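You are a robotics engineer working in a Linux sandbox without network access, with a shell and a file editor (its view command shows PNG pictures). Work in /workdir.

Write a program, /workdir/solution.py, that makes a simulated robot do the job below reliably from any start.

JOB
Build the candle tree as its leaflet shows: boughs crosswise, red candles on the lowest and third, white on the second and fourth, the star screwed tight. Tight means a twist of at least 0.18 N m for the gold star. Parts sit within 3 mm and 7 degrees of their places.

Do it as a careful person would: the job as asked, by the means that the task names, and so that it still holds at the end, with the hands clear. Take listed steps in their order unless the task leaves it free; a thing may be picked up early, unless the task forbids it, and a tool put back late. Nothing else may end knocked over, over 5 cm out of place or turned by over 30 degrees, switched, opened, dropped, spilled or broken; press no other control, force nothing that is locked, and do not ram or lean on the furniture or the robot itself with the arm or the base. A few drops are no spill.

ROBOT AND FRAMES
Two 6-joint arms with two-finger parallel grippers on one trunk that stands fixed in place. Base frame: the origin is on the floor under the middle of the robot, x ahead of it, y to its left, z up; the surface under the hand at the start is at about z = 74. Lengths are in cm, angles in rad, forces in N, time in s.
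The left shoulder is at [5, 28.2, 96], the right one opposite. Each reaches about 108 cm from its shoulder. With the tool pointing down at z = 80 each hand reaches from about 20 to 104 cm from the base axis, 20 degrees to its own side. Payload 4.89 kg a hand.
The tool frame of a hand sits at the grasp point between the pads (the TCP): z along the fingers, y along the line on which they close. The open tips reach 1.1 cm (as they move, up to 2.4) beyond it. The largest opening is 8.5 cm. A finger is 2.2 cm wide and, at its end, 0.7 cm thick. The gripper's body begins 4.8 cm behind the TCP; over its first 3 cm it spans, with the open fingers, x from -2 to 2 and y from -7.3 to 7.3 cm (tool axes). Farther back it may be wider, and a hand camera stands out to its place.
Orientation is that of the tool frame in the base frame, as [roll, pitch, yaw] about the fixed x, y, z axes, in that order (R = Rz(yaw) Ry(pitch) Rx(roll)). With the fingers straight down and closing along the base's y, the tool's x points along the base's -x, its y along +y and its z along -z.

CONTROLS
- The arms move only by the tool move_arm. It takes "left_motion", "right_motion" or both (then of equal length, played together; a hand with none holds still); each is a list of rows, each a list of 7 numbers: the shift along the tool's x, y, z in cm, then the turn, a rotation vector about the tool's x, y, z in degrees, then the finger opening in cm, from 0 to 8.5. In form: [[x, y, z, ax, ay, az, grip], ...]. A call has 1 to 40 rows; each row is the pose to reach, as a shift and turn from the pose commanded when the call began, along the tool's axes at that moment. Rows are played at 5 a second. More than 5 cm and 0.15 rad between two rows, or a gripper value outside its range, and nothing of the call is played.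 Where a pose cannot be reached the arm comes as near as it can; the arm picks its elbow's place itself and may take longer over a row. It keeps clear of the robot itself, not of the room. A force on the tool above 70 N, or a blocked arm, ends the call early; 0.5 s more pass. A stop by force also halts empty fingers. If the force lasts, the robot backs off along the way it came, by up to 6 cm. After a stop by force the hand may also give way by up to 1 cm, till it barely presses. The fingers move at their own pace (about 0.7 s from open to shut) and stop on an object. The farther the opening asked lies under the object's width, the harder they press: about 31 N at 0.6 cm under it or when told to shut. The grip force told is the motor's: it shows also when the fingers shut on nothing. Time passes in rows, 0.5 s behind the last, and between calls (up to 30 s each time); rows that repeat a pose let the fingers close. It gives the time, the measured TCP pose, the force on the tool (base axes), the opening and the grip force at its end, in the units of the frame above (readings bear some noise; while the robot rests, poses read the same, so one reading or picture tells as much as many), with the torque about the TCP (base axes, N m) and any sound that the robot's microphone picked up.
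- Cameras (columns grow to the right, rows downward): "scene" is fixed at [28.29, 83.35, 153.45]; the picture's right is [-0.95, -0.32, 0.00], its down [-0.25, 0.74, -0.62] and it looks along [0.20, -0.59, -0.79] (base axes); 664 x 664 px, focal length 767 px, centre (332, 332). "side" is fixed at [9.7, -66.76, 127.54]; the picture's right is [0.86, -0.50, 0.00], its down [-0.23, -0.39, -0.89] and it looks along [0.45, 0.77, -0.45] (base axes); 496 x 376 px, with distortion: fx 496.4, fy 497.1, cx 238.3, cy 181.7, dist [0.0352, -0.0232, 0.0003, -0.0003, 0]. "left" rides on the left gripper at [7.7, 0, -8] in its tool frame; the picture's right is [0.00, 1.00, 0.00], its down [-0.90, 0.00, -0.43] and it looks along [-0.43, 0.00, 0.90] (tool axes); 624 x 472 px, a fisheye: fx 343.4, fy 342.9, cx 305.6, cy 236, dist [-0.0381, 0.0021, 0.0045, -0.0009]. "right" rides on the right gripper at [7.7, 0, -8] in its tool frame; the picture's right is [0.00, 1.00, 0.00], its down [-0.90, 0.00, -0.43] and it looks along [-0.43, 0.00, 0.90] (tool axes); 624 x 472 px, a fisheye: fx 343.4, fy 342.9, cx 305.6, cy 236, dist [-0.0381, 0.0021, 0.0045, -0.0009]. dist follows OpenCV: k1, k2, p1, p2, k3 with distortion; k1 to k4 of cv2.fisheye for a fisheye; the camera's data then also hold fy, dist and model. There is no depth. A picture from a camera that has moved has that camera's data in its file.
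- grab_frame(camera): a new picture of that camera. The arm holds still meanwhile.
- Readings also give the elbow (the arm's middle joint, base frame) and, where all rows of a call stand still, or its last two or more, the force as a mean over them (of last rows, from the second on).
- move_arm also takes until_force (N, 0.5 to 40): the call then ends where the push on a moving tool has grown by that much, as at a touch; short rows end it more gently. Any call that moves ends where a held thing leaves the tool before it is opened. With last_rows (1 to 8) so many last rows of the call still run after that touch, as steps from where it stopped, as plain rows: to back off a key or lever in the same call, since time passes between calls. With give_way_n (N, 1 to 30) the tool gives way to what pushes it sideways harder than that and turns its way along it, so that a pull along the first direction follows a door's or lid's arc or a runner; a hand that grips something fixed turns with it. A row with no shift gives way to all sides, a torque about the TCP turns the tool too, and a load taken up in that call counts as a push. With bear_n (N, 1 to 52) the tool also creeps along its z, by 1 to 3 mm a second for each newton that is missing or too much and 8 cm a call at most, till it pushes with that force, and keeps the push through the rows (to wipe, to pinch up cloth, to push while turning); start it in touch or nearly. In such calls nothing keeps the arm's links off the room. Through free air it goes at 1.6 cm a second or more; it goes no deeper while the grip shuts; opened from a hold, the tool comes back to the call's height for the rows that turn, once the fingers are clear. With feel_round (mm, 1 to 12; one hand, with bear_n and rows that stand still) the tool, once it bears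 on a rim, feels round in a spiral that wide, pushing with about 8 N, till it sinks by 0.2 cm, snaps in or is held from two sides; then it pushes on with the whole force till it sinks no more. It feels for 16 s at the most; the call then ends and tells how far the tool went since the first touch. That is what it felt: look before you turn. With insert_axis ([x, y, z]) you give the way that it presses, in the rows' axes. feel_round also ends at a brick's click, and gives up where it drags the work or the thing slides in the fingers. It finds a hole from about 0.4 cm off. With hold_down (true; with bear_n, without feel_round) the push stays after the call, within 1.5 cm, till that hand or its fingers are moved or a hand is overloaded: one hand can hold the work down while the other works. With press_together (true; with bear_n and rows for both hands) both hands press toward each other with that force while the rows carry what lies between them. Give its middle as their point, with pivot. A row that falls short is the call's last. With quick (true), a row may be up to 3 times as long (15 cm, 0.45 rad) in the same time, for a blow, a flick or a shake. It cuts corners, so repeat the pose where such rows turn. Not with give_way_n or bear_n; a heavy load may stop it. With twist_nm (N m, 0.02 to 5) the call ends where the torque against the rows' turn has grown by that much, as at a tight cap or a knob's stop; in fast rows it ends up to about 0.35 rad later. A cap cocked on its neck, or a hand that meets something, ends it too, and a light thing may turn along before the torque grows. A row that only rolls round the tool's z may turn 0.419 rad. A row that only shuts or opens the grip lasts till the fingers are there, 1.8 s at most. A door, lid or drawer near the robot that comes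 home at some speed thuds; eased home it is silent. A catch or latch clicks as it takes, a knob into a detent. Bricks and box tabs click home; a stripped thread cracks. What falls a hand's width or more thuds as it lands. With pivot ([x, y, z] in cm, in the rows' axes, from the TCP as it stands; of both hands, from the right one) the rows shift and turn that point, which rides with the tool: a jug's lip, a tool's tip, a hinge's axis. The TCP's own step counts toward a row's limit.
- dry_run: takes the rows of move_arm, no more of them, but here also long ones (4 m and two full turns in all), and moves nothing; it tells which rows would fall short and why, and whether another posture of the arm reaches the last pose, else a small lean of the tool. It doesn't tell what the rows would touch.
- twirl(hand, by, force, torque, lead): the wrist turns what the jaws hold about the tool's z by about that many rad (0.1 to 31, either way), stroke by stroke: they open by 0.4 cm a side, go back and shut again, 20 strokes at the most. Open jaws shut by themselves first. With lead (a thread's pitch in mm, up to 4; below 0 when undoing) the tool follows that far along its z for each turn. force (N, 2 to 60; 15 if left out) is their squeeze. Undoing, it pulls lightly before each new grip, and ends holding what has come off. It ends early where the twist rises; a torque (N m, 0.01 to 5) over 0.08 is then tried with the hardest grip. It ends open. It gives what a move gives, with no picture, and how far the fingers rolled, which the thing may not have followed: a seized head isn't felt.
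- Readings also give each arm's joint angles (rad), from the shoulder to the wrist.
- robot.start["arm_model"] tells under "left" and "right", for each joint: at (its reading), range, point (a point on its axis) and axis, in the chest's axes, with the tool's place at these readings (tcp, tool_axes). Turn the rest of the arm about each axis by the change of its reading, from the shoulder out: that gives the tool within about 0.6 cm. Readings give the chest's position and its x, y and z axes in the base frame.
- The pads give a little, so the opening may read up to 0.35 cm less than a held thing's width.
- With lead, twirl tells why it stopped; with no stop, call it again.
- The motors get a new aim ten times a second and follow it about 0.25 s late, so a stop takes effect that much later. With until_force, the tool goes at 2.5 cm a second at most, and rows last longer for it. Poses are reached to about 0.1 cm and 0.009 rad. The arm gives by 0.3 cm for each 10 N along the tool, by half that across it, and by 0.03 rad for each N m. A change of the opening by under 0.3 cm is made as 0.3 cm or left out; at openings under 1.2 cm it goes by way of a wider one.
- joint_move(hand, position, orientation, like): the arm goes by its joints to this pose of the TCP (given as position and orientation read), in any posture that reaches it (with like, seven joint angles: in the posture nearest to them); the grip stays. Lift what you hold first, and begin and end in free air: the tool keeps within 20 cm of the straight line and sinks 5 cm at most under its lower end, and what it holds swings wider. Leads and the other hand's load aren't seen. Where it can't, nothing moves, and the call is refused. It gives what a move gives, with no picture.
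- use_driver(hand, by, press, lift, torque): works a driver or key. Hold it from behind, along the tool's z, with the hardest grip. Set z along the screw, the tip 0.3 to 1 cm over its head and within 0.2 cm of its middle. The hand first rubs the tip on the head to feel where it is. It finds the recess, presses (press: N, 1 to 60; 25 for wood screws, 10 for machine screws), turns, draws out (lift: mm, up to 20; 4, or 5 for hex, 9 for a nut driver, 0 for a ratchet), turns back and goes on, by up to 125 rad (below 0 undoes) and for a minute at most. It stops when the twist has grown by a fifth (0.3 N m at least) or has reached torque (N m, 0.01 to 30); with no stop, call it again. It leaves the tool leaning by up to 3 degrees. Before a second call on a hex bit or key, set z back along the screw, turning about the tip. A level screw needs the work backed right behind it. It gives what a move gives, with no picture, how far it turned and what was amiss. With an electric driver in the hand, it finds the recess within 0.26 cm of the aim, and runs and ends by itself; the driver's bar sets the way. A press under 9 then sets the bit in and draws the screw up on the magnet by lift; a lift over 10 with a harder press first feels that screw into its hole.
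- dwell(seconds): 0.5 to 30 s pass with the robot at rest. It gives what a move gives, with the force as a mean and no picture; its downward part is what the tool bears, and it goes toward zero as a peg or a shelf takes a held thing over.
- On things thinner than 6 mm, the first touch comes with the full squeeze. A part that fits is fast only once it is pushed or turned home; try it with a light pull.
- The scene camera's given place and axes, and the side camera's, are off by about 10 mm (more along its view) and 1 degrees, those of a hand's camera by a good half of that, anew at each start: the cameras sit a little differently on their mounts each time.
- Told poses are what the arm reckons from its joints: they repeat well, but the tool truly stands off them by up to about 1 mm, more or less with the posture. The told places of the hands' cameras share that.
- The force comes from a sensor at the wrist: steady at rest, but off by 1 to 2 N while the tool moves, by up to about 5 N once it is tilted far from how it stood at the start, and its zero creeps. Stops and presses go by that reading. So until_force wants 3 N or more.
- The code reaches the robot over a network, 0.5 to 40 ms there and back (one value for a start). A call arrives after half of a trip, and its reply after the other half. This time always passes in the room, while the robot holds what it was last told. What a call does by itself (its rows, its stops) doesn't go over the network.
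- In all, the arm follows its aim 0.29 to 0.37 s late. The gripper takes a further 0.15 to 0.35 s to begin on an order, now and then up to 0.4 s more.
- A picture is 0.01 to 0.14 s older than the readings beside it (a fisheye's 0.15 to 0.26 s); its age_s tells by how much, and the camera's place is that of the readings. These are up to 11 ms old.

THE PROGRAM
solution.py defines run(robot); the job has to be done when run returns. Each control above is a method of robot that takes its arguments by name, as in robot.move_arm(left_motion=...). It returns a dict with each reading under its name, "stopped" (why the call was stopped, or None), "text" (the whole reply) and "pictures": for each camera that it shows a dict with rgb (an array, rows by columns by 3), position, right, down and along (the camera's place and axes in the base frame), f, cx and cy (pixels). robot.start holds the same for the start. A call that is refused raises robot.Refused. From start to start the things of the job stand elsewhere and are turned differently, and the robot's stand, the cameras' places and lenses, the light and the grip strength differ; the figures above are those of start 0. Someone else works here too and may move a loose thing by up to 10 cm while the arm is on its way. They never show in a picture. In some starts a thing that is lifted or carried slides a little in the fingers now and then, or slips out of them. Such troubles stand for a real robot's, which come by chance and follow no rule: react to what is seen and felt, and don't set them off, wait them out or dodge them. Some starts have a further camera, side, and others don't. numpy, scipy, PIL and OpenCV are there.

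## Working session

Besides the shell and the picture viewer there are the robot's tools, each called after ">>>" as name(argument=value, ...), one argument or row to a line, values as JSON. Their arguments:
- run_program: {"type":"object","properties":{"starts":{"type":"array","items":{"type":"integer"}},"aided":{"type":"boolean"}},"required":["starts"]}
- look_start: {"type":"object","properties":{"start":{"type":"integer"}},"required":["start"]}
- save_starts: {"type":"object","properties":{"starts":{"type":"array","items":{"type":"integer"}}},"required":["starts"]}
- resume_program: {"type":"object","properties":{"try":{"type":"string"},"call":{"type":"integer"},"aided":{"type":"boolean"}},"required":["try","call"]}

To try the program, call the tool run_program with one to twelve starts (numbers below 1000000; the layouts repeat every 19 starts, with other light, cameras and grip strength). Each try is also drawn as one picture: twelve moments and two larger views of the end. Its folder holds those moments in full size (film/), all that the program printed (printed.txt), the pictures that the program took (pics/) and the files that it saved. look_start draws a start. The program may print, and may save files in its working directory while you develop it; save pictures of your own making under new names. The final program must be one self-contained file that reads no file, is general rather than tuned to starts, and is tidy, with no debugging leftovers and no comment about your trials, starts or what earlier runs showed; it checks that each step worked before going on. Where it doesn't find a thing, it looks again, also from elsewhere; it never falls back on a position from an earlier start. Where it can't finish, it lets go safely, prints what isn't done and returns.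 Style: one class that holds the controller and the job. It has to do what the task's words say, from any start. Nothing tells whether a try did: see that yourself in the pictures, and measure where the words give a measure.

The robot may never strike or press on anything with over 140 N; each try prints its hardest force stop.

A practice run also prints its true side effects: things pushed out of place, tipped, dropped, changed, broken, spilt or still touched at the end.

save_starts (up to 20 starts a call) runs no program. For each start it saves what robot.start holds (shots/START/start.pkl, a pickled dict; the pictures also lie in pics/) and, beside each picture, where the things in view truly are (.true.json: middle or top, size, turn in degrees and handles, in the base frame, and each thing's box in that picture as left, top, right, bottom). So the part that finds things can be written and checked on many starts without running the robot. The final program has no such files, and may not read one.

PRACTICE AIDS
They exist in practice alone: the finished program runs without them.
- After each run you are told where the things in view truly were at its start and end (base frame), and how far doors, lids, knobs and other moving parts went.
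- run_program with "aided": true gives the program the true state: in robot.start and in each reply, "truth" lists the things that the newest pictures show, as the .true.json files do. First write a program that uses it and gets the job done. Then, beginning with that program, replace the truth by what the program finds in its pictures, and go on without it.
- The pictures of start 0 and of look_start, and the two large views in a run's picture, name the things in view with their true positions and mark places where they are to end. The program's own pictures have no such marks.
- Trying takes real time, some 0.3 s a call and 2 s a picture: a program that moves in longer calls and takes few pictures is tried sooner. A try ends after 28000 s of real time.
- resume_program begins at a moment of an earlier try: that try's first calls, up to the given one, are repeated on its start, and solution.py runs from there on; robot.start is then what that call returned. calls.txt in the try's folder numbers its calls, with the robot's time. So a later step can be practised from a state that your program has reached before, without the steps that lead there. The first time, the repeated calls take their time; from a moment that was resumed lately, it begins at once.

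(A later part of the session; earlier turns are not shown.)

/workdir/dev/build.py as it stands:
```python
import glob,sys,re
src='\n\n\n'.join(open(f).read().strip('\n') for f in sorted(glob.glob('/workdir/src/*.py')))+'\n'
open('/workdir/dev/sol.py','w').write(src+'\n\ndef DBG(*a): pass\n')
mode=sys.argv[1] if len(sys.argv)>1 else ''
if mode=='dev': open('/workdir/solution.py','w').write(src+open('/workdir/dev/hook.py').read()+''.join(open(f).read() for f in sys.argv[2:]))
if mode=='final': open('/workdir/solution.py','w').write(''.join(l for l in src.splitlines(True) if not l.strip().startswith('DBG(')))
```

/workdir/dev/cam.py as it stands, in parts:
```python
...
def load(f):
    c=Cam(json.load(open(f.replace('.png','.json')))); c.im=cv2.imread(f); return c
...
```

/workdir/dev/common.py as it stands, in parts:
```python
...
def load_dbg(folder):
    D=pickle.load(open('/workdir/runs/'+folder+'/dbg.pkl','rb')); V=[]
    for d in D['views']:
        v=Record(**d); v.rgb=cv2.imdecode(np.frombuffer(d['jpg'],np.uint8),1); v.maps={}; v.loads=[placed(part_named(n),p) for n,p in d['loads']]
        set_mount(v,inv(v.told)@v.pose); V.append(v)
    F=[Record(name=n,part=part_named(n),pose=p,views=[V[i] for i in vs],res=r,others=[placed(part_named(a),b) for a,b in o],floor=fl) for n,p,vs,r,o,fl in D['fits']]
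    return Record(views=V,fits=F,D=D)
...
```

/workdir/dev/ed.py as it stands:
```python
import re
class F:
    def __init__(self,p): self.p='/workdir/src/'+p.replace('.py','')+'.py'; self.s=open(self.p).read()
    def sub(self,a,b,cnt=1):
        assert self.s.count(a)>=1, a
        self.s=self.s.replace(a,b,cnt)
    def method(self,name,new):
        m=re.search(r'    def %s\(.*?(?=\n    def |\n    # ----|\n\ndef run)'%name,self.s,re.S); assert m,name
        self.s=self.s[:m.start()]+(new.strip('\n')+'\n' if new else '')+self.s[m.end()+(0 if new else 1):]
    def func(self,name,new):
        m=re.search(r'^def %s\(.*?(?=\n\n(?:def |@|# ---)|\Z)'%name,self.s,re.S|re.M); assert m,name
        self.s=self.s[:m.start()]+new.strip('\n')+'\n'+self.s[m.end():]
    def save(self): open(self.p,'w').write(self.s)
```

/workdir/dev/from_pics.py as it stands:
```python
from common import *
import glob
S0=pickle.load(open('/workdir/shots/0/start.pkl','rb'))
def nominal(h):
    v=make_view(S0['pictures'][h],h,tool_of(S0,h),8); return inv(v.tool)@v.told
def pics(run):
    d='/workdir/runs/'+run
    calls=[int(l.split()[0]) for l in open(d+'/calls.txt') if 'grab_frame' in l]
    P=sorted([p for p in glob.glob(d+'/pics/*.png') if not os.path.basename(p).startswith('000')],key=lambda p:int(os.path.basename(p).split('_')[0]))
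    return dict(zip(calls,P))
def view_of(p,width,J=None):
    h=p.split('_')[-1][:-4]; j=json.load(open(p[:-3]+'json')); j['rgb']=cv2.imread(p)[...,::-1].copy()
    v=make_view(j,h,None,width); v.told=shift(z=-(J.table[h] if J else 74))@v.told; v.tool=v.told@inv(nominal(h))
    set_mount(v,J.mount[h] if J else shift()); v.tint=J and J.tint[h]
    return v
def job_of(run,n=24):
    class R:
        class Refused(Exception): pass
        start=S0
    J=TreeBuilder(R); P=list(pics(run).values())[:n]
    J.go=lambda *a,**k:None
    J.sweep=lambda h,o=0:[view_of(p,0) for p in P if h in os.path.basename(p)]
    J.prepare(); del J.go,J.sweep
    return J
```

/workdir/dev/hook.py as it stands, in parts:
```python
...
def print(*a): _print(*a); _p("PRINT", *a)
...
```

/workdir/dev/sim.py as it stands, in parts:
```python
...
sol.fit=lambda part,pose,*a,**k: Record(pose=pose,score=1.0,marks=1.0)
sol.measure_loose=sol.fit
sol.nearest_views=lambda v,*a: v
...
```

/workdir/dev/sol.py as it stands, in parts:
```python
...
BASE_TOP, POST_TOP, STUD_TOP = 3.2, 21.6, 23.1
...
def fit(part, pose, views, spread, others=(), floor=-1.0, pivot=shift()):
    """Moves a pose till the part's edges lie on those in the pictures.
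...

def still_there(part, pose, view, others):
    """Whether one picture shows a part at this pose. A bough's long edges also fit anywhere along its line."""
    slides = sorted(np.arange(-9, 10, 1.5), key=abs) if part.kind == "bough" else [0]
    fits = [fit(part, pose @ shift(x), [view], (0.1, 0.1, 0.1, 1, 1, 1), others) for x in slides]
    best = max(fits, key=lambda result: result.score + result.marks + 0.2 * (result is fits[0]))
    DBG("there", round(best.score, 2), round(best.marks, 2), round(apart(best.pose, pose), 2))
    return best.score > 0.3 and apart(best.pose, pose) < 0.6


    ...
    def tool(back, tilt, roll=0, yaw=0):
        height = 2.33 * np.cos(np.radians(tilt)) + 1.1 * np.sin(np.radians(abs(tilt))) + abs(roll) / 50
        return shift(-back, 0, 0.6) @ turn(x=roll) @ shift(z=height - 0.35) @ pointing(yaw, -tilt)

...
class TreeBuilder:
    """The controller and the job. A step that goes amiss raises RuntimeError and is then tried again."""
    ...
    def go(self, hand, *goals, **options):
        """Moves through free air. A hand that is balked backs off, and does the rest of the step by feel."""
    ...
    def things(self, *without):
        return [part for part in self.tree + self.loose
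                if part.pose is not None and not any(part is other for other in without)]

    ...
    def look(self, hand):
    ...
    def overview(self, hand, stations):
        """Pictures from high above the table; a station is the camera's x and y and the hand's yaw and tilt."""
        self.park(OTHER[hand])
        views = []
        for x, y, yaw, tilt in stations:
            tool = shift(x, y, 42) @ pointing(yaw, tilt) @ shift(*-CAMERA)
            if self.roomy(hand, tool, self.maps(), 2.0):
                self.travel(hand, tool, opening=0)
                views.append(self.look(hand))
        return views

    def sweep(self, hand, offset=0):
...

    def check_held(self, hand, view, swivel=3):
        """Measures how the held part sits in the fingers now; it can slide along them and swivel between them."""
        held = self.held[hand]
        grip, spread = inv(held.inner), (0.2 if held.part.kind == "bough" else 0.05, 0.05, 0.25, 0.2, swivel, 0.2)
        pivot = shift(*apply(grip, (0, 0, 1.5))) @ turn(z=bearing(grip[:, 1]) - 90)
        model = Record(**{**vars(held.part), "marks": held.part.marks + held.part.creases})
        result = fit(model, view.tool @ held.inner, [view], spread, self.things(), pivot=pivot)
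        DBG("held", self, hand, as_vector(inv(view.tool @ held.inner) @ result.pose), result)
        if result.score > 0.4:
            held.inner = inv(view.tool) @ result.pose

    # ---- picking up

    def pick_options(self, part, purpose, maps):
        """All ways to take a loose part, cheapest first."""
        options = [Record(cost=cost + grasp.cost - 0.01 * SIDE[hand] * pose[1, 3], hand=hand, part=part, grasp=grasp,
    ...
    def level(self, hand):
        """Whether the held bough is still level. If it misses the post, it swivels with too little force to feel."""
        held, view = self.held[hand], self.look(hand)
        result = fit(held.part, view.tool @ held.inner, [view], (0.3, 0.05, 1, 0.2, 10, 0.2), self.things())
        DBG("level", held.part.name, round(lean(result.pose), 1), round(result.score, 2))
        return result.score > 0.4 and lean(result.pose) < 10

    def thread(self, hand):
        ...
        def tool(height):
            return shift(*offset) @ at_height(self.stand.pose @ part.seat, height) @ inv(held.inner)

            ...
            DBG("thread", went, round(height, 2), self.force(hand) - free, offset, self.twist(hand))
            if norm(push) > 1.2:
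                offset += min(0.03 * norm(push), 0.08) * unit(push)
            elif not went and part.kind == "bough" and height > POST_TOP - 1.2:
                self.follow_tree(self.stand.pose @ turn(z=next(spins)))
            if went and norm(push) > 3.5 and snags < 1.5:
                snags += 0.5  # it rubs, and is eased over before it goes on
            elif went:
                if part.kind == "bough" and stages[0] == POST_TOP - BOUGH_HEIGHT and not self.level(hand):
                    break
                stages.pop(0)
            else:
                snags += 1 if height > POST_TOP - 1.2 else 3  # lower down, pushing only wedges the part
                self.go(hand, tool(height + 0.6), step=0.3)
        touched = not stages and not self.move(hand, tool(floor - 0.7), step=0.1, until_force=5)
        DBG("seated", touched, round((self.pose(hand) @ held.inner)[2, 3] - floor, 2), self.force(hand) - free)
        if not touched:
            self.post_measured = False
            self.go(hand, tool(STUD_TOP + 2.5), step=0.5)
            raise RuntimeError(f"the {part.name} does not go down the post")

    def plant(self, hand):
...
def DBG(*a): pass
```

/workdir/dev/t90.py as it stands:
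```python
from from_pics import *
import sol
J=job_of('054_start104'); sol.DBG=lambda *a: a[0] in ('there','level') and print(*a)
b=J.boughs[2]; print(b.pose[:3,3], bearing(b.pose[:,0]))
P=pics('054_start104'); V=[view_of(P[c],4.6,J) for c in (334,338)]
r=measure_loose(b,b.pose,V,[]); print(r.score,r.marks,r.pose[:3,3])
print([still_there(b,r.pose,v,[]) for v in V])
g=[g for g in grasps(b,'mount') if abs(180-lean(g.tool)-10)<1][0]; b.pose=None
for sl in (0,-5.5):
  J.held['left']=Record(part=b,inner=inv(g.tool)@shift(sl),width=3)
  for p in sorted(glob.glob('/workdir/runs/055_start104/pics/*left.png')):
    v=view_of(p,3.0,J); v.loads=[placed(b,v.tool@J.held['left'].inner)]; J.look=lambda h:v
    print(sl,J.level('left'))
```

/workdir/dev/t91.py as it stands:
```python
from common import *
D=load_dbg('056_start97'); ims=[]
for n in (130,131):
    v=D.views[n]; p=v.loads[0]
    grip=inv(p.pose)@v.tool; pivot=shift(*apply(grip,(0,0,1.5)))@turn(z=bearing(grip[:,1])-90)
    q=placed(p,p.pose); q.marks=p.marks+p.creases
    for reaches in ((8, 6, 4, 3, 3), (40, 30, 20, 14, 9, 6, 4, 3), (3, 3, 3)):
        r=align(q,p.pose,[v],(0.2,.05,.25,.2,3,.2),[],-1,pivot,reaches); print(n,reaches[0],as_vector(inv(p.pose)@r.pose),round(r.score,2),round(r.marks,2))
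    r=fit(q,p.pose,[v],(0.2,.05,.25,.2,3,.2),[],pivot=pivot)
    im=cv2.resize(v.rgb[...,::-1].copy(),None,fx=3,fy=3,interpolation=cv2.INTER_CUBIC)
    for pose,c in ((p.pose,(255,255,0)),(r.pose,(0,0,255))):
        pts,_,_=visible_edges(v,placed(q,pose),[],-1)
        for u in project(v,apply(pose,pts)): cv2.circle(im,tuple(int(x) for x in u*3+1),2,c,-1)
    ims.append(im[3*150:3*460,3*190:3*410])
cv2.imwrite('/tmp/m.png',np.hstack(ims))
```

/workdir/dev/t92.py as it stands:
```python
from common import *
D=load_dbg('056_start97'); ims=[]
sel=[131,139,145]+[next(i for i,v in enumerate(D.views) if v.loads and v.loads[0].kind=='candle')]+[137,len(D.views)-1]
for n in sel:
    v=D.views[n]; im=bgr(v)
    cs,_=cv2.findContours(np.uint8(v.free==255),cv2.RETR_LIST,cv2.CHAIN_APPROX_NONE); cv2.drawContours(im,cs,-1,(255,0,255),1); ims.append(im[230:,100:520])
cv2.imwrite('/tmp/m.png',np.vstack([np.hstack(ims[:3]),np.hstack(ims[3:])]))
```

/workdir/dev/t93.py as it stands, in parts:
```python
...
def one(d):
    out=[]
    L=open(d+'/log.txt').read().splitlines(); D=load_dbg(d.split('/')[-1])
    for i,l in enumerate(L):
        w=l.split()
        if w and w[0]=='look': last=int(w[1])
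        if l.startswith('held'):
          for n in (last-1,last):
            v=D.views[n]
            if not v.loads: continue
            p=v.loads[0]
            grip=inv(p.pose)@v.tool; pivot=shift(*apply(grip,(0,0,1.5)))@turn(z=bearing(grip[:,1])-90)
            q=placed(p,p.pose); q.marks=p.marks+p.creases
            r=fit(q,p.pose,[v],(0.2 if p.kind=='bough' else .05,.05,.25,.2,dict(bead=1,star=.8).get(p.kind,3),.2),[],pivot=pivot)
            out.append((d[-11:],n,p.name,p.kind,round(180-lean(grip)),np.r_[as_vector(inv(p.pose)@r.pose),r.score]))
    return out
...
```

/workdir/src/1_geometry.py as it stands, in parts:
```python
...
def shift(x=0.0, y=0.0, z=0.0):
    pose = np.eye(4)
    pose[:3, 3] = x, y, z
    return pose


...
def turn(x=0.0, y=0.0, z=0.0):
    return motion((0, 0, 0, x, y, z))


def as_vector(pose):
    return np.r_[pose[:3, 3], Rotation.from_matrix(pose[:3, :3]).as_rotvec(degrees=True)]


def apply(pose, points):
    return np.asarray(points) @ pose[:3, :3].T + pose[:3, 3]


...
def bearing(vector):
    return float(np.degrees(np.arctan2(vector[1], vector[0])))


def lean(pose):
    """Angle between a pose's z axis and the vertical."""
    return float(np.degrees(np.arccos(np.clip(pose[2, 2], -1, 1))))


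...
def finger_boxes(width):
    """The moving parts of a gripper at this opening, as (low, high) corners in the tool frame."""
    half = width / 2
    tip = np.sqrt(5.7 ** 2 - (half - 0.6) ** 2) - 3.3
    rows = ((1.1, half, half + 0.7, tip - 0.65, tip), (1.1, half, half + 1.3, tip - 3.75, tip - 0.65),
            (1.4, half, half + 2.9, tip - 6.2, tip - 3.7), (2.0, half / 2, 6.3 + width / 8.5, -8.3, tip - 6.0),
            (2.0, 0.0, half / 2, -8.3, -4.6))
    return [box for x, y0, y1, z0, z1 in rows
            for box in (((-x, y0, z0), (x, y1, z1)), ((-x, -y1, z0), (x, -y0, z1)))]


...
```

```bash
cd /workdir/dev && python t91.py; python t92.py; python - <<'E'
import pickle,numpy as np
np.set_printoptions(precision=2,suppress=True)
A,B=[pickle.load(open(f'/tmp/{c}.pkl','rb')) for c in 'ab']
for a,b in zip(A,B):
    if a[3]=='bough' and (abs(b[-1][4])>1.5 or a[4]==0): print(a[:3],a[4],a[-1][[0,2,4,6]],b[-1][[0,2,4,6]])
E
```

```text
130 8 [ 0.06  0.11  0.04 -0.01 -0.03 -0.09] 0.82 0.86
130 40 [-0.26  0.1   0.41  0.01 -7.08 -0.13] 0.75 0.81
130 3 [ 0.07  0.02  0.02 -0.01 -0.13  0.08] 0.51 0.68
131 8 [-0.18  0.1   0.21  0.   -2.27  0.02] 0.77 0.87
131 40 [-0.26  0.1   0.4   0.01 -6.59 -0.1 ] 0.79 0.83
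131 3 [ 0.14  0.04 -0.15  0.01 -1.89 -0.05] 0.61 0.65
('046_start59', 121, '10 cm bough') 0 [ 0.02  0.01 -0.34  0.76] [ 0.02  0.01 -0.34  0.76]
('046_start59', 122, '10 cm bough') 0 [ 0.03 -0.02 -0.44  0.81] [ 0.03 -0.02 -0.44  0.81]
('046_start61', 76, '22 cm bough') 30 [-0.05 -0.28  3.33  0.89] [-0.05 -0.28  3.33  0.89]
('046_start61', 77, '22 cm bough') 30 [-0.06 -0.3   3.34  0.89] [-0.06 -0.3   3.34  0.89]
('046_start62', 86, '18 cm bough') 21 [-0.05 -0.25  3.1   0.91] [-0.05 -0.25  3.1   0.91]
('046_start62', 87, '18 cm bough') 21 [-0.03 -0.23  2.79  0.9 ] [-0.03 -0.23  2.79  0.9 ]
('046_start62', 137, '10 cm bough') 0 [-0.02 -0.04  0.42  0.84] [-0.02 -0.02 -0.02  0.85]
('046_start62', 138, '10 cm bough') 0 [-0.04 -0.01  0.11  0.84] [-0.04  0.01  0.03  0.87]
('046_start65', 85, '22 cm bough') 30 [ 0.01 -0.25  2.85  0.81] [ 0.01 -0.25  2.85  0.81]
('051_start83', 139, '10 cm bough') 30 [ 0.04 -0.12  2.22  0.89] [ 0.04 -0.12  2.22  0.89]
('051_start83', 140, '10 cm bough') 30 [ 0.01 -0.12  2.3   0.89] [ 0.01 -0.12  2.3   0.89]
('051_start85', 29, '26 cm bough') 21 [ 0.   -0.2   2.48  0.93] [ 0.   -0.21  2.54  0.92]
('051_start85', 30, '26 cm bough') 21 [-0.01 -0.21  2.51  0.93] [-0.02 -0.21  2.52  0.93]
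('051_start86', 33, '26 cm bough') 21 [ 0.01 -0.22  2.25  0.95] [ 0.01 -0.23  2.28  0.95]
('051_start86', 136, '10 cm bough') 0 [ 0.09  0.07 -0.34  0.85] [0.09 0.05 0.03 0.86]
('051_start86', 137, '10 cm bough') 0 [ 0.05 -0.    0.1   0.87] [0.05 0.01 0.   0.88]
('051_start86', 144, '10 cm bough') 0 [ 0.05  0.02 -0.1   0.86] [0.05 0.   0.21 0.88]
('051_start86', 145, '10 cm bough') 0 [ 0.01 -0.01  0.25  0.84] [ 0.01 -0.01  0.22  0.86]
('051_start86', 152, '10 cm bough') 0 [ 0.07  0.04 -0.05  0.86] [0.07 0.02 0.19 0.86]
('051_start86', 153, '10 cm bough') 0 [0.02 0.02 0.21 0.84] [0.02 0.03 0.12 0.86]
('051_start86', 160, '10 cm bough') 0 [ 0.07  0.06 -0.58  0.84] [0.06 0.02 0.07 0.83]
('051_start86', 161, '10 cm bough') 0 [ 0.09  0.04 -0.41  0.87] [ 0.09 -0.    0.14  0.87]
('051_start86', 175, '10 cm bough') 0 [0.05 0.04 0.12 0.86] [0.05 0.03 0.33 0.87]
('051_start86', 176, '10 cm bough') 0 [0.03 0.   0.37 0.86] [0.03 0.02 0.16 0.87]
('051_start86', 183, '10 cm bough') 0 [ 0.08 -0.3  -0.35  0.87] [ 0.07 -0.32  0.09  0.87]
('051_start86', 184, '10 cm bough') 0 [ 0.08 -0.33 -0.2   0.86] [ 0.07 -0.35  0.13  0.86]
('051_start86', 191, '10 cm bough') 0 [ 0.05  0.05 -0.27  0.86] [0.05 0.03 0.08 0.86]
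('051_start86', 192, '10 cm bough') 0 [ 0.06 -0.02  0.25  0.84] [ 0.06 -0.    0.05  0.86]
('051_start87', 88, '18 cm bough') 30 [-0.04 -0.14  3.03  0.94] [-0.04 -0.14  3.03  0.94]
('051_start87', 89, '18 cm bough') 30 [-0.01 -0.14  3.09  0.95] [-0.01 -0.14  3.09  0.95]
('053_start88', 128, '14 cm bough') 30 [ 0.04 -0.15  2.32  0.91] [ 0.04 -0.15  2.32  0.91]
('053_start88', 129, '14 cm bough') 30 [ 0.04 -0.13  2.37  0.91] [ 0.04 -0.13  2.37  0.91]
('053_start88', 151, '10 cm bough') 0 [ 0.06 -0.04  0.58  0.8 ] [0.06 0.03 0.22 0.82]
('053_start88', 152, '10 cm bough') 0 [ 0.04  0.07 -0.23  0.88] [0.03 0.03 0.28 0.82]
('053_start92', 138, '10 cm bough') 0 [ 0.05  0.05 -0.51  0.71] [ 0.05  0.03 -0.2   0.72]
('053_start92', 139, '10 cm bough') 0 [ 0.05  0.02 -0.31  0.85] [ 0.05  0.01 -0.2   0.84]
('053_start94', 64, '22 cm bough') 30 [ 0.   -0.24  1.73  0.94] [ 0.   -0.24  1.73  0.94]
('053_start94', 65, '22 cm bough') 30 [ 0.01 -0.26  1.74  0.94] [ 0.01 -0.26  1.74  0.94]
('053_start94', 148, '10 cm bough') 0 [ 0.11 -0.02 -0.13  0.8 ] [ 0.11 -0.02 -0.13  0.8 ]
('053_start94', 149, '10 cm bough') 0 [ 0.06 -0.02  0.17  0.9 ] [ 0.06 -0.02  0.17  0.9 ]
('053_start95', 111, '14 cm bough') 30 [ 0.02 -0.1   3.63  0.89] [ 0.02 -0.1   3.63  0.89]
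('053_start95', 112, '14 cm bough') 30 [-0.   -0.06  3.44  0.86] [-0.   -0.06  3.44  0.86]
('053_start97', 130, '10 cm bough') 0 [ 0.04 -0.02  0.42  0.79] [0.04 0.01 0.19 0.82]
('053_start97', 131, '10 cm bough') 0 [ 0.04  0.01 -0.31  0.8 ] [ 0.04 -0.01  0.06  0.8 ]
('056_start97', 130, '10 cm bough') 0 [0.06 0.   0.39 0.82] [ 0.06  0.04 -0.03  0.82]
('056_start97', 131, '10 cm bough') 0 [-0.26  0.41 -6.65  0.8 ] [-0.26  0.4  -6.59  0.79]
```

View /tmp/m.png

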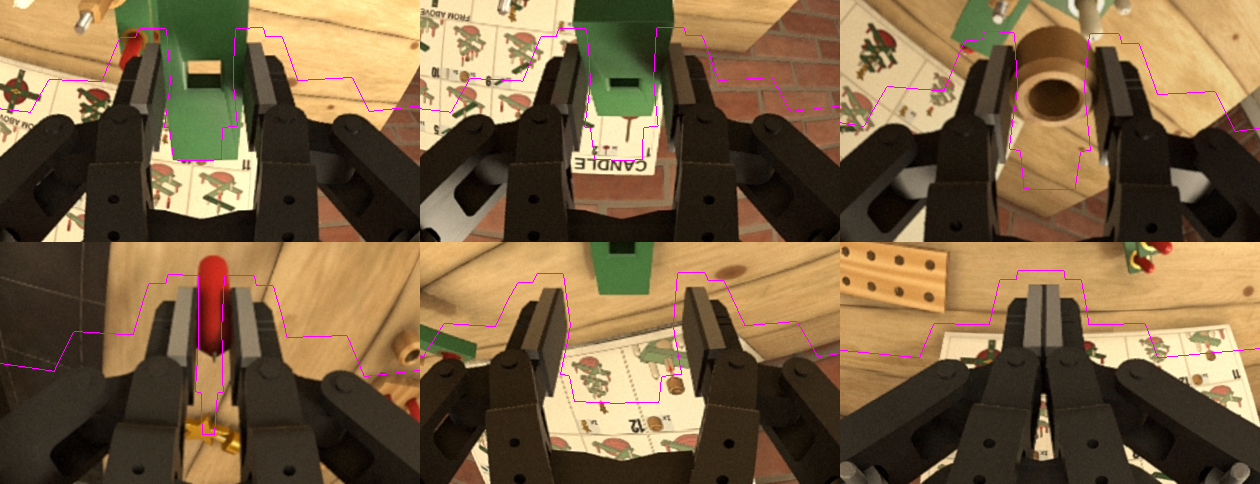

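```bash
cd /workdir/dev && sed -i 's|(2.0, 0.0, half / 2, -8.3, -4.6))|(1.3, 0.0, half / 2, -8.3, -4.7))|' ../src/1_geometry.py && python build.py none && python t91.py; python t92.py; OMP_NUM_THREADS=1 python t93.py /tmp/b.pkl; python - <<'E'
import pickle,numpy as np
np.set_printoptions(precision=2,suppress=True)
A,B=[pickle.load(open(f'/tmp/{c}.pkl','rb')) for c in 'ab']
for a,b in zip(A,B):
    d=abs(a[-1]-b[-1])
    if d[:3].max()>0.12 or d[4]>1.5: print(a[:3],a[4],a[-1][[0,2,4,6]],b[-1][[0,2,4,6]])
E
```

```text
130 8 [ 0.06  0.11  0.04 -0.01 -0.04 -0.09] 0.83 0.86
130 40 [-0.18  0.11  0.14 -0.   -1.5  -0.02] 0.73 0.85
130 3 [ 0.07  0.02  0.02 -0.01 -0.14  0.08] 0.51 0.68
131 8 [-0.19  0.1   0.15 -0.   -1.49  0.03] 0.74 0.89
131 40 [-0.19  0.1   0.15 -0.01 -1.5   0.03] 0.74 0.87
131 3 [ 0.14  0.04 -0.15  0.01 -1.87 -0.05] 0.62 0.65
bough 330 med [ 0.02  0.05  0.04  0.01 -0.06 -0.1   0.91] 90% [0.08 0.09 0.11 0.06 0.43 0.28 0.95] 98% [0.12 0.12 0.24 0.09 2.93 0.39 0.97]
bead 310 med [0.01 0.03 0.04 0.   0.06 0.   0.89] 90% [0.02 0.05 0.1  0.01 0.41 0.   0.96] 98% [0.04 0.08 0.14 0.02 0.68 0.   0.99]
candle 496 med [-0.01  0.03  0.05  0.02  0.17  0.    0.92] 90% [0.05 0.07 0.12 0.05 0.67 0.   0.97] 98% [0.07 0.08 0.17 0.07 0.98 0.   0.99]
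star 93 med [-0.02  0.    0.03 -0.    0.05 -0.    0.85] 90% [0.06 0.07 0.22 0.41 0.38 0.01 0.91] 98% [0.11 0.12 0.7  0.75 0.66 0.02 0.94]
('051_start80', 148, 'star') 0 [-0.05  0.23  0.04  0.81] [-0.04  0.1   0.05  0.82]
('051_start83', 153, 'star') 0 [-0.03  0.14  0.02  0.72] [-0.03  0.01  0.02  0.69]
('053_start90', 150, 'star') 0 [-0.01  0.12  0.02  0.84] [-0.02 -0.04  0.02  0.82]
('053_start95', 146, 'star') 0 [-0.12 -0.14  0.1   0.86] [-0.11 -0.01  0.11  0.86]
('053_start95', 147, 'star') 0 [-0.07 -0.16  0.06  0.81] [-0.07  0.    0.06  0.81]
('56_start104', 76, '18 cm bough') 10 [ 0.05  0.19 -1.32  0.97] [ 0.03  0.05 -0.25  0.91]
('056_start97', 131, '10 cm bough') 0 [-0.26  0.41 -6.65  0.8 ] [-0.19  0.15 -1.49  0.74]
```

View /tmp/m.png

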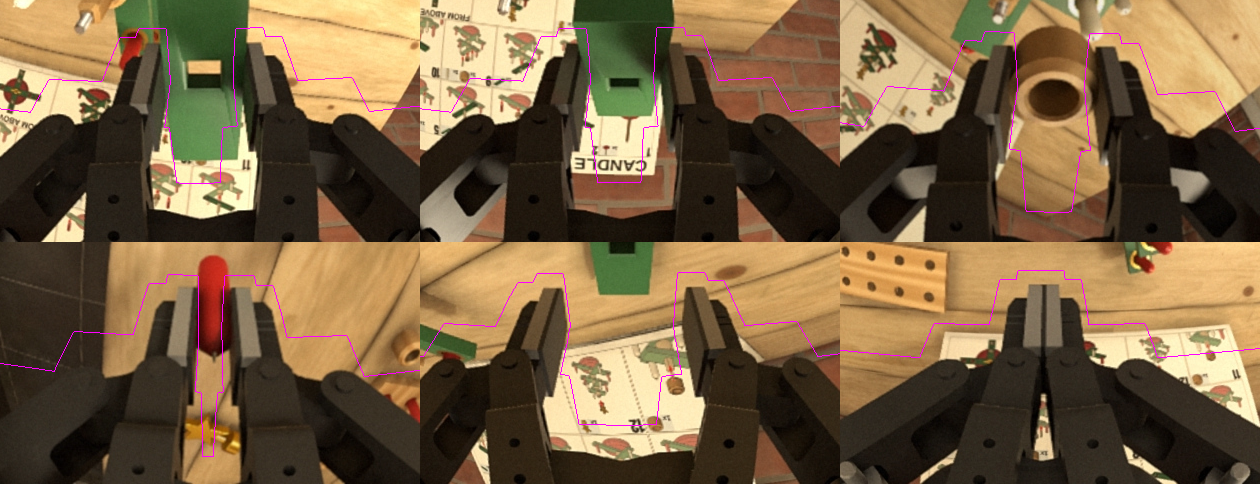

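```bash
cd /workdir/dev && sed -e 's/^          for n in (last-1,last):/          prev=shift()\n          for n in (last-1,last):/' -e 's/r=fit(q,p.pose,/r=fit(q,p.pose@prev,/' -e 's/^            out.append((d\[-11:\],n/            prev=inv(p.pose)@r.pose if p.kind in ("bough","bead") else prev\n            out.append((d[-11:],n/' t93.py > t94.py && OMP_NUM_THREADS=1 python t94.py /tmp/c.pkl; python - <<'E'
import pickle,numpy as np
np.set_printoptions(precision=2,suppress=True)
A,B=[pickle.load(open(f'/tmp/{c}.pkl','rb')) for c in 'bc']
for a,b in zip(A,B):
    d=abs(a[-1]-b[-1])
    if d[:3].max()>0.08 or d[4]>1.0 or a[:2]==('056_start97',131): print(a[:3],a[4],a[-1][[0,2,4,6]],b[-1][[0,2,4,6]])
E
```

```text
bough 330 med [ 0.02  0.05  0.04  0.01 -0.07 -0.11  0.91] 90% [0.08 0.09 0.11 0.08 0.43 0.32 0.95] 98% [0.11 0.12 0.24 0.13 2.92 0.46 0.97]
bead 310 med [0.01 0.04 0.04 0.   0.07 0.   0.9 ] 90% [0.03 0.07 0.1  0.01 0.56 0.   0.96] 98% [0.06 0.09 0.14 0.02 0.88 0.   0.99]
candle 496 med [-0.01  0.03  0.05  0.02  0.17  0.    0.92] 90% [0.05 0.07 0.12 0.05 0.67 0.   0.97] 98% [0.07 0.08 0.17 0.07 0.98 0.   0.99]
star 93 med [-0.02  0.    0.03 -0.    0.05 -0.    0.85] 90% [0.06 0.07 0.22 0.41 0.38 0.01 0.91] 98% [0.11 0.12 0.7  0.75 0.66 0.02 0.94]
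('056_start97', 131, '10 cm bough') 0 [-0.19  0.15 -1.49  0.74] [ 0.06  0.05 -0.07  0.81]
```

```bash
cd /workdir/dev && cat > e.py <<'E'
from ed import *
f=F('6_job')
f.sub('''            views.append(self.look(hand))
        self.check_held(hand, views[-1], swivel)
''','''            views.append(self.look(hand))
            self.check_held(hand, views[-1], swivel)
''')
f.save()
E
python e.py; cat > x_miss.py <<'E'


_aim = TreeBuilder.take_aim
_misses = [1.3, 0.25]
def _bad_aim(self, hand, above):
    _aim(self, hand, above)
    if self.held[hand].part.kind == "bough" and _misses:
        self.held[hand].inner = self.held[hand].inner @ shift(_misses.pop(0))
TreeBuilder.take_aim = _bad_aim
E
cd ..; cat dev/resume.py | cut -c1-200; ls runs/056_start104 | grep snap | tr '\n' ' '; grep "^plan 18" runs/056_start104/log.txt | cut -c1-200
```

```text
"""usage: resume.py snapfile [extra.py...]  -> solution.py that goes on from that snapshot"""
import sys,zlib,base64,os
blob=base64.b64encode(zlib.compress(open(sys.argv[1],'rb').read(),9)).decode()
open('/workdir/dev/_r.py','w').write('''
import zlib, base64
_S = pickle.loads(zlib.decompress(base64.b64decode("%s")))
def _prepare(self):
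    pool = [self.stand] + self.loose; _S.pop('setbacks', 0); _S.pop('arms', 0)
    for k, v in _S.items():
        if isinstance(v, list):
            parts = []
            for name, pose, seen, host, seat in v:
                p = pool.pop([q.name for q in pool].index(name)); p.pose, p.last_seen, p.host, p.seat = pose, seen, host, seat; parts.append(p)
            setattr(self, k, parts)
        elif isinstance(v, np.ndarray): setattr(self, k, v.astype(getattr(self, k).dtype))
        elif v is not None: setattr(self, k, v)
    for p in self.tree + self.loose: p.host = p.host and [q for q in self.tree if q.name == p.host][0]
    _L.done = list(self.tree[1:]); _L.job = self
    if "_tamper" in globals(): _tamper(self)
    return True
TreeBuilder.prepare = _prepare
_add = TreeBuilder.add
TreeBuilder.add = lambda self, *a: _L.done.pop(0) if _L.done else _add(self, *a)
''' % blob)
os.system('cd /workdir && python dev/build.py dev dev/_r.py '+' '.join(sys.argv[2:]))
snap10_385.pkl snap11_433.pkl snap12_459.pkl snap13_490.pkl snap14_519.pkl snap15_546.pkl snap16_573.pkl snap17_605.pkl snap18_633.pkl snap19_670.pkl snap1_119.pkl snap2_151.pkl snap3_178.pkl snap4_205.pkl snap5_237.pkl snap6_268.pkl snap7_295.pkl snap8_322.pkl snap9_355.pkl plan 18 cm bough 8 ('left', 3.25, [array([ 42.91,  38.2 ,   2.74,  -1.  ,  -9.97, -11.47]), array([ 55.71,  26.06,  13.34,  -2.49,  -9.79, -28.49])])
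```

```bash
cd /workdir && python dev/resume.py runs/056_start104/snap8_322.pkl dev/x_miss.py
```

```text
(no output)
```

>>> resume_program(
  try="056_start104",
  call=322,
)

```text
start 104: the program ran to its end; ended at 1441 s after 579 calls; force stops 0; side effects: none; picture: runs/057_start104/film.png
truly, at the start (base frame, cm): red tree stand middle [61.2, 23.1, 85.5], turned 152.0 degrees; longest green bough middle [55.6, 44.9, 74.6], turned 2.0 degrees; red candle middle [59.4, -3.1, 77.3], turned 63.0 degrees; red candle middle [61.3, -9.2, 77.3], turned 63.0 degrees; wooden bead middle [44.3, 2.0, 75.2], turned -176.0 degrees; long green bough middle [63.0, 56.1, 74.6], turned 3.0 degrees; white candle middle [55.3, -11.1, 77.3], turned 63.0 degrees; white candle middle [57.2, -17.2, 77.3], turned 63.0 degrees; wooden bead middle [48.5, 12.5, 75.2], turned -58.0 degrees; middle green bough middle [49.0, 37.0, 74.6], turned -11.0 degrees; red candle middle [53.2, -15.1, 77.3], turned 63.0 degrees; red candle middle [63.4, -5.1, 77.3], turned 63.0 degrees; wooden bead middle [51.5, -27.0, 75.2], turned -158.0 degrees; short green bough middle [57.1, 50.7, 74.6], turned -1.0 degrees; white candle middle [57.3, -7.1, 77.3], turned 63.0 degrees; white candle middle [59.3, -13.2, 77.3], turned 63.0 degrees
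truly, at the end (base frame, cm): red tree stand middle [61.1, 23.1, 85.5], turned 151.0 degrees; longest green bough middle [61.1, 23.1, 77.8], turned -29.0 degrees; red candle middle [54.6, 26.6, 87.6], turned 80.0 degrees; red candle middle [51.1, 28.6, 80.2], turned -163.0 degrees; wooden bead middle [61.1, 23.1, 90.7], turned 168.0 degrees; long green bough middle [61.1, 23.1, 81.5], turned -119.0 degrees; white candle middle [58.5, 18.4, 91.3], turned 123.0 degrees; white candle middle [56.6, 14.8, 83.9], turned 63.0 degrees; wooden bead middle [61.2, 23.1, 83.3], turned -49.0 degrees; middle green bough middle [61.1, 23.1, 85.2], turned -29.0 degrees; red candle middle [67.6, 19.5, 87.6], turned 49.0 degrees; red candle middle [71.1, 17.6, 80.2], turned 80.0 degrees; wooden bead middle [61.2, 23.1, 94.4], turned -22.0 degrees; short green bough middle [61.1, 23.1, 88.9], turned -120.0 degrees; white candle middle [65.7, 31.3, 83.9], turned 49.0 degrees; white candle middle [63.8, 27.8, 91.3], turned -56.0 degrees
Trying again: the 18 cm bough does not go down the post.
Trying again: the 18 cm bough does not go down the post.
Trying again: the 14 cm bough slipped out of the fingers.
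The candle tree is built and its star is tight.
```

```bash
cd /workdir && grep -v "^ *mv\|^ *look\|^there" runs/057_start104/log.txt | head -75 | cut -c1-150
```

```text
plan 18 cm bough 8 ('left', 3.25, [array([ 42.91,  38.2 ,   2.74,  -1.  ,  -9.97, -11.47]), array([ 55.71,  26.06,  13.34,  -2.49,  -9.79, -28.49])])
locate 18 cm bough 0.97 0.98
locate 18 cm bough 0.94 0.93
closed 18 cm bough None [-0.1  0.5  0.6] 24.90
held [ 0.05  0.04  0.1   0.02 -0.75 -0.08] 0.95 true None
held [-0.01 -0.03  0.02  0.01  0.1  -0.01] 0.94 true None
  tree [-0.   -0.01] 0.88 true None
thread True 21.13 [0.3 0.5 1.8] [0. 0.] 0.02
thread True 20.52 [0.5 0.1 1.6] [0. 0.] 0.03
level 18 cm bough 8.40 0.53
thread True 19.18 [-0.4  0.2  1.2] [0. 0.] 0.02
thread True 13.59 [-0.4  0.   0.4] [0. 0.] 0.00
thread True 11.23 [-0.1 -0.5 -0.3] [0. 0.] 0.02
seated False -0.70 [-0.3 -0.1 -0.2]
PRINT Trying again: the 18 cm bough does not go down the post.
  tree [-0.01 -0.01] 0.93 true None
  tree [0.01 0.01] 0.92 true None
post [61.15 23.08] 151.43 None
plan 18 cm bough 12 ('left', 3.14, [array([ 42.96,  38.27,   4.63,  -0.88,  -9.85, -11.54]), array([ 55.71,  26.04,  13.34,  -2.49,  -9.79, -28.5 ])])
locate 18 cm bough 0.98 0.99
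locate 18 cm bough 0.94 0.93
closed 18 cm bough None [0.  0.2 0.3] 24.40
held [ 0.02  0.01  0.08 -0.02 -0.8   0.01] 0.95 true None
held [ 0.06 -0.02 -0.01 -0.01 -0.02 -0.01] 0.93 true None
  tree [-0.02  0.  ] 0.89 true None
thread True 21.21 [ 1.4 -1.9  2.8] [0. 0.] -0.07
thread True 20.55 [ 2.9 -0.6  2.6] [ 0.04 -0.06] 0.08
level 18 cm bough 5.60 0.57
thread True 19.28 [ 4.  -1.2  4.1] [ 0.12 -0.07] 0.02
thread True 19.24 [ 2.5 -1.6  3.1] [ 0.2 -0.1] 0.02
thread False 18.73 [ 3.5 -1.9  3.3] [ 0.26 -0.14] 0.04
thread False 18.70 [ 2.1 -0.1  2.5] [ 0.33 -0.18] 0.08
seated False 8.73 [-0.1 -0.1 -0.3]
PRINT Trying again: the 18 cm bough does not go down the post.
  tree [-0.05 -0.01] 0.93 true None
  tree [ 0.03 -0.  ] 0.92 true None
post [61.1  23.06] 151.23 None
plan 18 cm bough 8 ('left', 3.49, [array([ 42.27,  38.35,   3.41,  -0.81,  -9.63, -11.68]), array([ 55.67,  26.04,  13.34,  -2.51,  -9.79, -28.69])])
locate 18 cm bough 0.96 0.97
locate 18 cm bough 0.94 0.93
closed 18 cm bough None [ 0.6  0.  -0.1] 24.90
held [ 0.03  0.03  0.07  0.   -0.59  0.18] 0.95 true None
held [0.01 0.   0.   0.01 0.   0.06] 0.94 true None
  tree [0.01 0.02] 0.90 true None
thread True 21.11 [ 0.2 -0.1  0.1] [0. 0.] 0.02
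thread True 20.45 [ 0.  -0.3  0.1] [0. 0.] 0.03
level 18 cm bough 0.30 0.96
thread True 19.08 [ 0.3 -0.3  0.1] [0. 0.] 0.02
thread True 13.56 [ 0.9  0.5 -0.1] [0. 0.] 0.01
thread True 11.24 [0.2 0.1 0. ] [0. 0.] 0.01
seated True -0.37 [ 0.9 -0.4  1. ]
sits 18 cm bough [0.   0.   0.01 0.11 0.12 0.04] 0.98 1.00
ADDED 18 cm bough None stand None t 715 cpu 14
plan bead 72 ('right', 1.03, [array([ 38.24,  -8.02,   2.83,  -5.02, -37.78, -14.59]), array([ 59.95,  23.05,  14.63,   0.41, -38.  ,   1.19])])
locate bead 0.80 1.00
locate bead 0.76 1.00
closed bead None [-0.5  1.4  1.5] 24.70
held [ 0.01 -0.    0.12 -0.   -0.27  0.  ] 0.88 true None
held [-0.   -0.01 -0.03  0.   -0.03 -0.  ] 0.81 true None
  tree [ 0.1  -0.03] 0.86 true None
thread True 21.06 [-0.3  0.2  0. ] [0. 0.] -0.12
thread True 20.39 [ 0.3  0.1 -0.3] [0. 0.] -0.10
thread True 19.12 [ 0.3  0.6 -0.2] [0. 0.] -0.14
thread True 13.62 [ 0.2  0.3 -0.3] [0. 0.] -0.12
thread True 12.39 [-0.5 -0.1  0.4] [0. 0.] -0.11
seated True 0.10 [ 0.3 -0.1  0.6]
sits bead [ 0.01 -0.    0.03 -0.52  0.15 -0.16] 0.87 1.00
ADDED bead None stand None t 763 cpu 16
plan red candle 144 ('left', 0.66, [array([59.45, -3.24,  6.  , -0.  ,  0.  ,  0.07]), array([54.72, 26.61, 16.3 ,  0.  ,  0.  , 16.23])])
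locate red candle 0.96 0.00
locate red candle 0.96 0.00
closed red candle None [ 0.7  0.  -0.2] 24.50
  tree [-0.09  0.04] 0.89 true None
    bough [-0.02 -0.    0.01 -0.07 -0.05  0.1 ] 0.98 1.00
held [ 0.  0.  0. -0.  0. -0.] 0.00 true None
```

```bash
cd /workdir/dev && cat > e.py <<'E'
from ed import *
f=F('6_job')
f.method('level','')
f.method('check_held','''
    def check_held(self, hand, view, swivel=3):
        """Notes how the held part sits in the fingers now."""
        held = self.held[hand]
        result = measure_held(held, view, swivel, self.things())
        DBG("held", self, hand, as_vector(inv(view.tool @ held.inner) @ result.pose), result)
        if result.score > 0.4:
            held.inner = inv(view.tool) @ result.pose

    def tipped(self, hand):
        """Whether the held bough is off the level. If it misses the post, it swivels with too little force to feel."""
        result = measure_held(self.held[hand], self.look(hand), 3, self.things())
        DBG("level", self.held[hand].part.name, round(lean(result.pose), 1), round(result.score, 2))
        return result.score < 0.4 or lean(result.pose) > 8
''')
f.sub("and not self.level(hand):","and self.tipped(hand):")
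f.sub('''            self.go(hand, tool(STUD_TOP + 2.5), step=0.5)
''','''            self.go(hand, tool(STUD_TOP + 2.5), step=0.5)
            self.check_held(hand, self.look(hand))
''')
f.save()
f=F('4_fit')
f.sub('''def still_there(''','''def measure_held(held, view, swivel, others):
    """Fits a held part, which can slide along the fingers and swivel between them, a bough even far."""
    grip, bough = inv(held.inner), held.part.kind == "bough"
    pivot = shift(*apply(grip, (0, 0, 1.5))) @ turn(z=bearing(grip[:, 1]) - 90)
    model = Record(**{**vars(held.part), "marks": held.part.marks + held.part.creases})
    spread = (0.2 if bough else 0.05, 0.05, 0.25, 0.2, swivel, 0.2)
    fits = [fit(model, view.tool @ held.inner @ pivot @ turn(y=angle) @ inv(pivot), [view], spread, others, pivot=pivot)
            for angle in ((0, -10, 10, -20, 20, -30, 30) if bough else (0,))]
    return max(fits, key=lambda result: result.score + 0.1 * (result is fits[0]))


def still_there(''')
f.save()
E
python e.py; python build.py none; cat > t95.py <<'E'
from common import *
import glob,re,multiprocessing as mp
cv2.setNumThreads(1)
def one(d):
    out=[]
    L=open(d+'/log.txt').read().splitlines(); D=load_dbg(d.split('/')[-1])
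    for i,l in enumerate(L):
        w=l.split()
        if w and w[0]=='look': last=int(w[1])
        if l.startswith(('held','level')):
            v=D.views[last]; p=v.loads[0]
            if p.kind!='bough': continue
            r=measure_held(Record(part=p,inner=inv(v.tool)@p.pose),v,3,[])
            x=as_vector(inv(p.pose)@r.pose)
            if w[0]=='level' or abs(x[4])>4 or r.score<0.75: print(d[-12:],last,l[:30],x,round(r.score,2),flush=True)
            out.append(1)
    return len(out)
if __name__=='__main__':
    with mp.Pool(2,maxtasksperchild=1) as P: print(sum(P.map(one,sorted(glob.glob('/workdir/runs/05[1367]_*')+glob.glob('/workdir/runs/046_*')),1)))
E
OMP_NUM_THREADS=1 python t95.py; sed -i "s/print(sl,J.level('left'))/print(sl,J.tipped('left'))/" t90.py; OMP_NUM_THREADS=1 python t90.py | tail -20 | paste - -
```

```text
056_start104 31 level 26 cm bough 0.20 0.95 [-0.04877441  0.01874271  0.0270298  -0.00081409 -0.08248041  0.06142192] 0.94
/056_start97 31 level 26 cm bough 0.10 0.97 [ 0.01835638 -0.00659131  0.0529364  -0.00624394 -0.14362967  0.05029871] 0.95
056_start104 54 level 22 cm bough 0.10 0.90 [ 0.00416937 -0.00272543 -0.00910871  0.03537199  0.01502933  0.06714306] 0.91
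/056_start97 56 level 22 cm bough 0.20 0.85 [ 0.03323373 -0.00639824  0.00120592  0.00814298  0.10734615 -0.01886084] 0.87
056_start104 77 level 18 cm bough 1.30 1.00 [-0.02168468  0.02237095 -0.12234183  0.0075243   0.85049631  0.15979079] 0.91
/056_start97 79 level 18 cm bough 0.30 0.96 [-0.01558685  0.00712794 -0.01246575 -0.02845579  0.13056665 -0.00260119] 0.92
056_start104 107 level 14 cm bough 0.40 0.91 [-0.00653789 -0.00296814  0.01908344 -0.03619834  0.11907453 -0.02138177] 0.89
056_start104 130 level 10 cm bough 0.10 0.87 [ 0.01875867 -0.03249523  0.05110436  0.00300362  0.02375646 -0.07950317] 0.86
/056_start97 109 level 14 cm bough 4.40 0.96 [-0.03548523  0.01656443 -0.25083901 -0.01633068  4.39061126  0.0401262 ] 0.94
/056_start97 131 held [-0.26  0.09  0.41  0.01  [-0.18756545  0.10214224  0.14742535 -0.00485826 -1.49489097  0.02688235] 0.74
/056_start97 140 level 10 cm bough 0.70 0.91 [-0.04786929  0.00792034 -0.01598418  0.05527169  0.06827391 -0.1210306 ] 0.84
057_start104 4 level 18 cm bough 8.40 0.53 [-0.01565581 -0.02015389  1.42826162  0.01480668 -8.23710845 -0.01455239] 0.39
057_start104 13 level 18 cm bough 5.60 0.57 [-2.23584062e-01  1.16692361e-02  8.88542327e-01 -5.95737140e-03
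 -7.48575402e+00  1.19272253e-01] 0.86
057_start104 22 level 18 cm bough 0.30 0.96 [ 0.03931833 -0.02164154 -0.00113393  0.00671846 -0.08344906  0.00397195] 0.94
057_start104 61 level 14 cm bough 0.20 0.92 [ 0.00842407 -0.03015097 -0.02029519 -0.02503657  0.05074907  0.02740042] 0.92
057_start104 84 level 10 cm bough 0.10 0.87 [ 0.00097089 -0.03930128  0.01639148 -0.05999518 -0.17860042 -0.00947875] 0.91
192
level 18 cm bough 1.0 0.4	0 True
level 18 cm bough 6.8 0.41	0 False
level 18 cm bough 9.1 0.29	0 True
level 18 cm bough 20.4 0.31	0 True
level 18 cm bough 42.0 0.36	0 True
level 18 cm bough 0.3 0.91	-5.5 False
level 18 cm bough 6.1 0.92	-5.5 False
level 18 cm bough 14.4 0.95	-5.5 True
level 18 cm bough 19.8 0.93	-5.5 True
level 18 cm bough 28.5 0.91	-5.5 True
```

```bash
cd /workdir && sed -i 's/return result.score < 0.4 or lean(result.pose) > 8/return result.score < 0.55 or lean(result.pose) > 7/' src/6_job.py && python dev/build.py final && python /tmp/unused.py; awk 'length>120' solution.py; cd dev && sed -i 's/^sol.measure_loose=sol.fit/sol.measure_loose=sol.fit/' sim.py && (OMP_NUM_THREADS=1 python sim.py "[0]" $(cat ALL)) 2>&1 | cut -c1-150; cd .. && python dev/build.py dev && cp -r src src_bak_058
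```

```text
unused def __init__
attrs never read set()
011_start0 s0  n=19 rows 2788 cpu 32: aside star [ 53. -20.]
012_start1 s0  n=19 rows 3105 cpu 31: aside bead [38. -8.]; aside star [74. -8.]
015_start2 s0  n=19 rows 2968 cpu 30: aside 14 cm bough [65. 46.]; aside bead [38. -2.]; OUT left 18 cm bough [48. 39.  6.] ['take_hold', 'descend']; 
015_start3 s0  n=19 rows 2788 cpu 24: aside 18 cm bough [41. 34.]
017_start4 s0  n=19 rows 2916 cpu 36: aside 18 cm bough [50. 46.]; aside stand [54.81 20.35]
016_start5 s0  n=19 rows 2998 cpu 30: aside 10 cm bough [59. 49.]
019_start6 s0  n=19 rows 3025 cpu 34: aside 10 cm bough [29. 40.]; aside 18 cm bough [56. 49.]
019_start7 s0  n=19 rows 3008 cpu 35: aside bead [32. -5.]; aside 14 cm bough [35. 49.]
019_start8 s0  n=19 rows 2971 cpu 25: aside 18 cm bough [65. 52.]
016_start9 s0  n=19 rows 2641 cpu 24: 
019_start10 s0  n=19 rows 3168 cpu 30: aside 26 cm bough [ 71. -11.]; aside bead [56. 16.]; aside 18 cm bough [44. 52.]; aside 18 cm bough [56. 52.]
017_start11 s0  n=19 rows 2855 cpu 38: aside stand [61.56 13.39]
019_start12 s0  n=19 rows 2967 cpu 32: aside 14 cm bough [77. 43.]; aside 14 cm bough [65. 43.]
019_start13 s0  n=19 rows 2778 cpu 31: 
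023_start33 s0  n=19 rows 2870 cpu 32: aside 10 cm bough [41. 46.]
017_start15 s0  n=19 rows 3077 cpu 23: aside 18 cm bough [56. 55.]
017_start16 s0  n=19 rows 3106 cpu 32: aside 18 cm bough [77. 40.]; aside bead [ 44. -11.]; aside 14 cm bough [35. -8.]
023_start17 s0  n=19 rows 2895 cpu 38: aside stand [54.67  8.11]; aside bead [35. -2.]
023_start37 s0  n=19 rows 3065 cpu 36: aside bead [ 47. -11.]; aside bead [53. 31.]; aside 14 cm bough [56. 46.]
```

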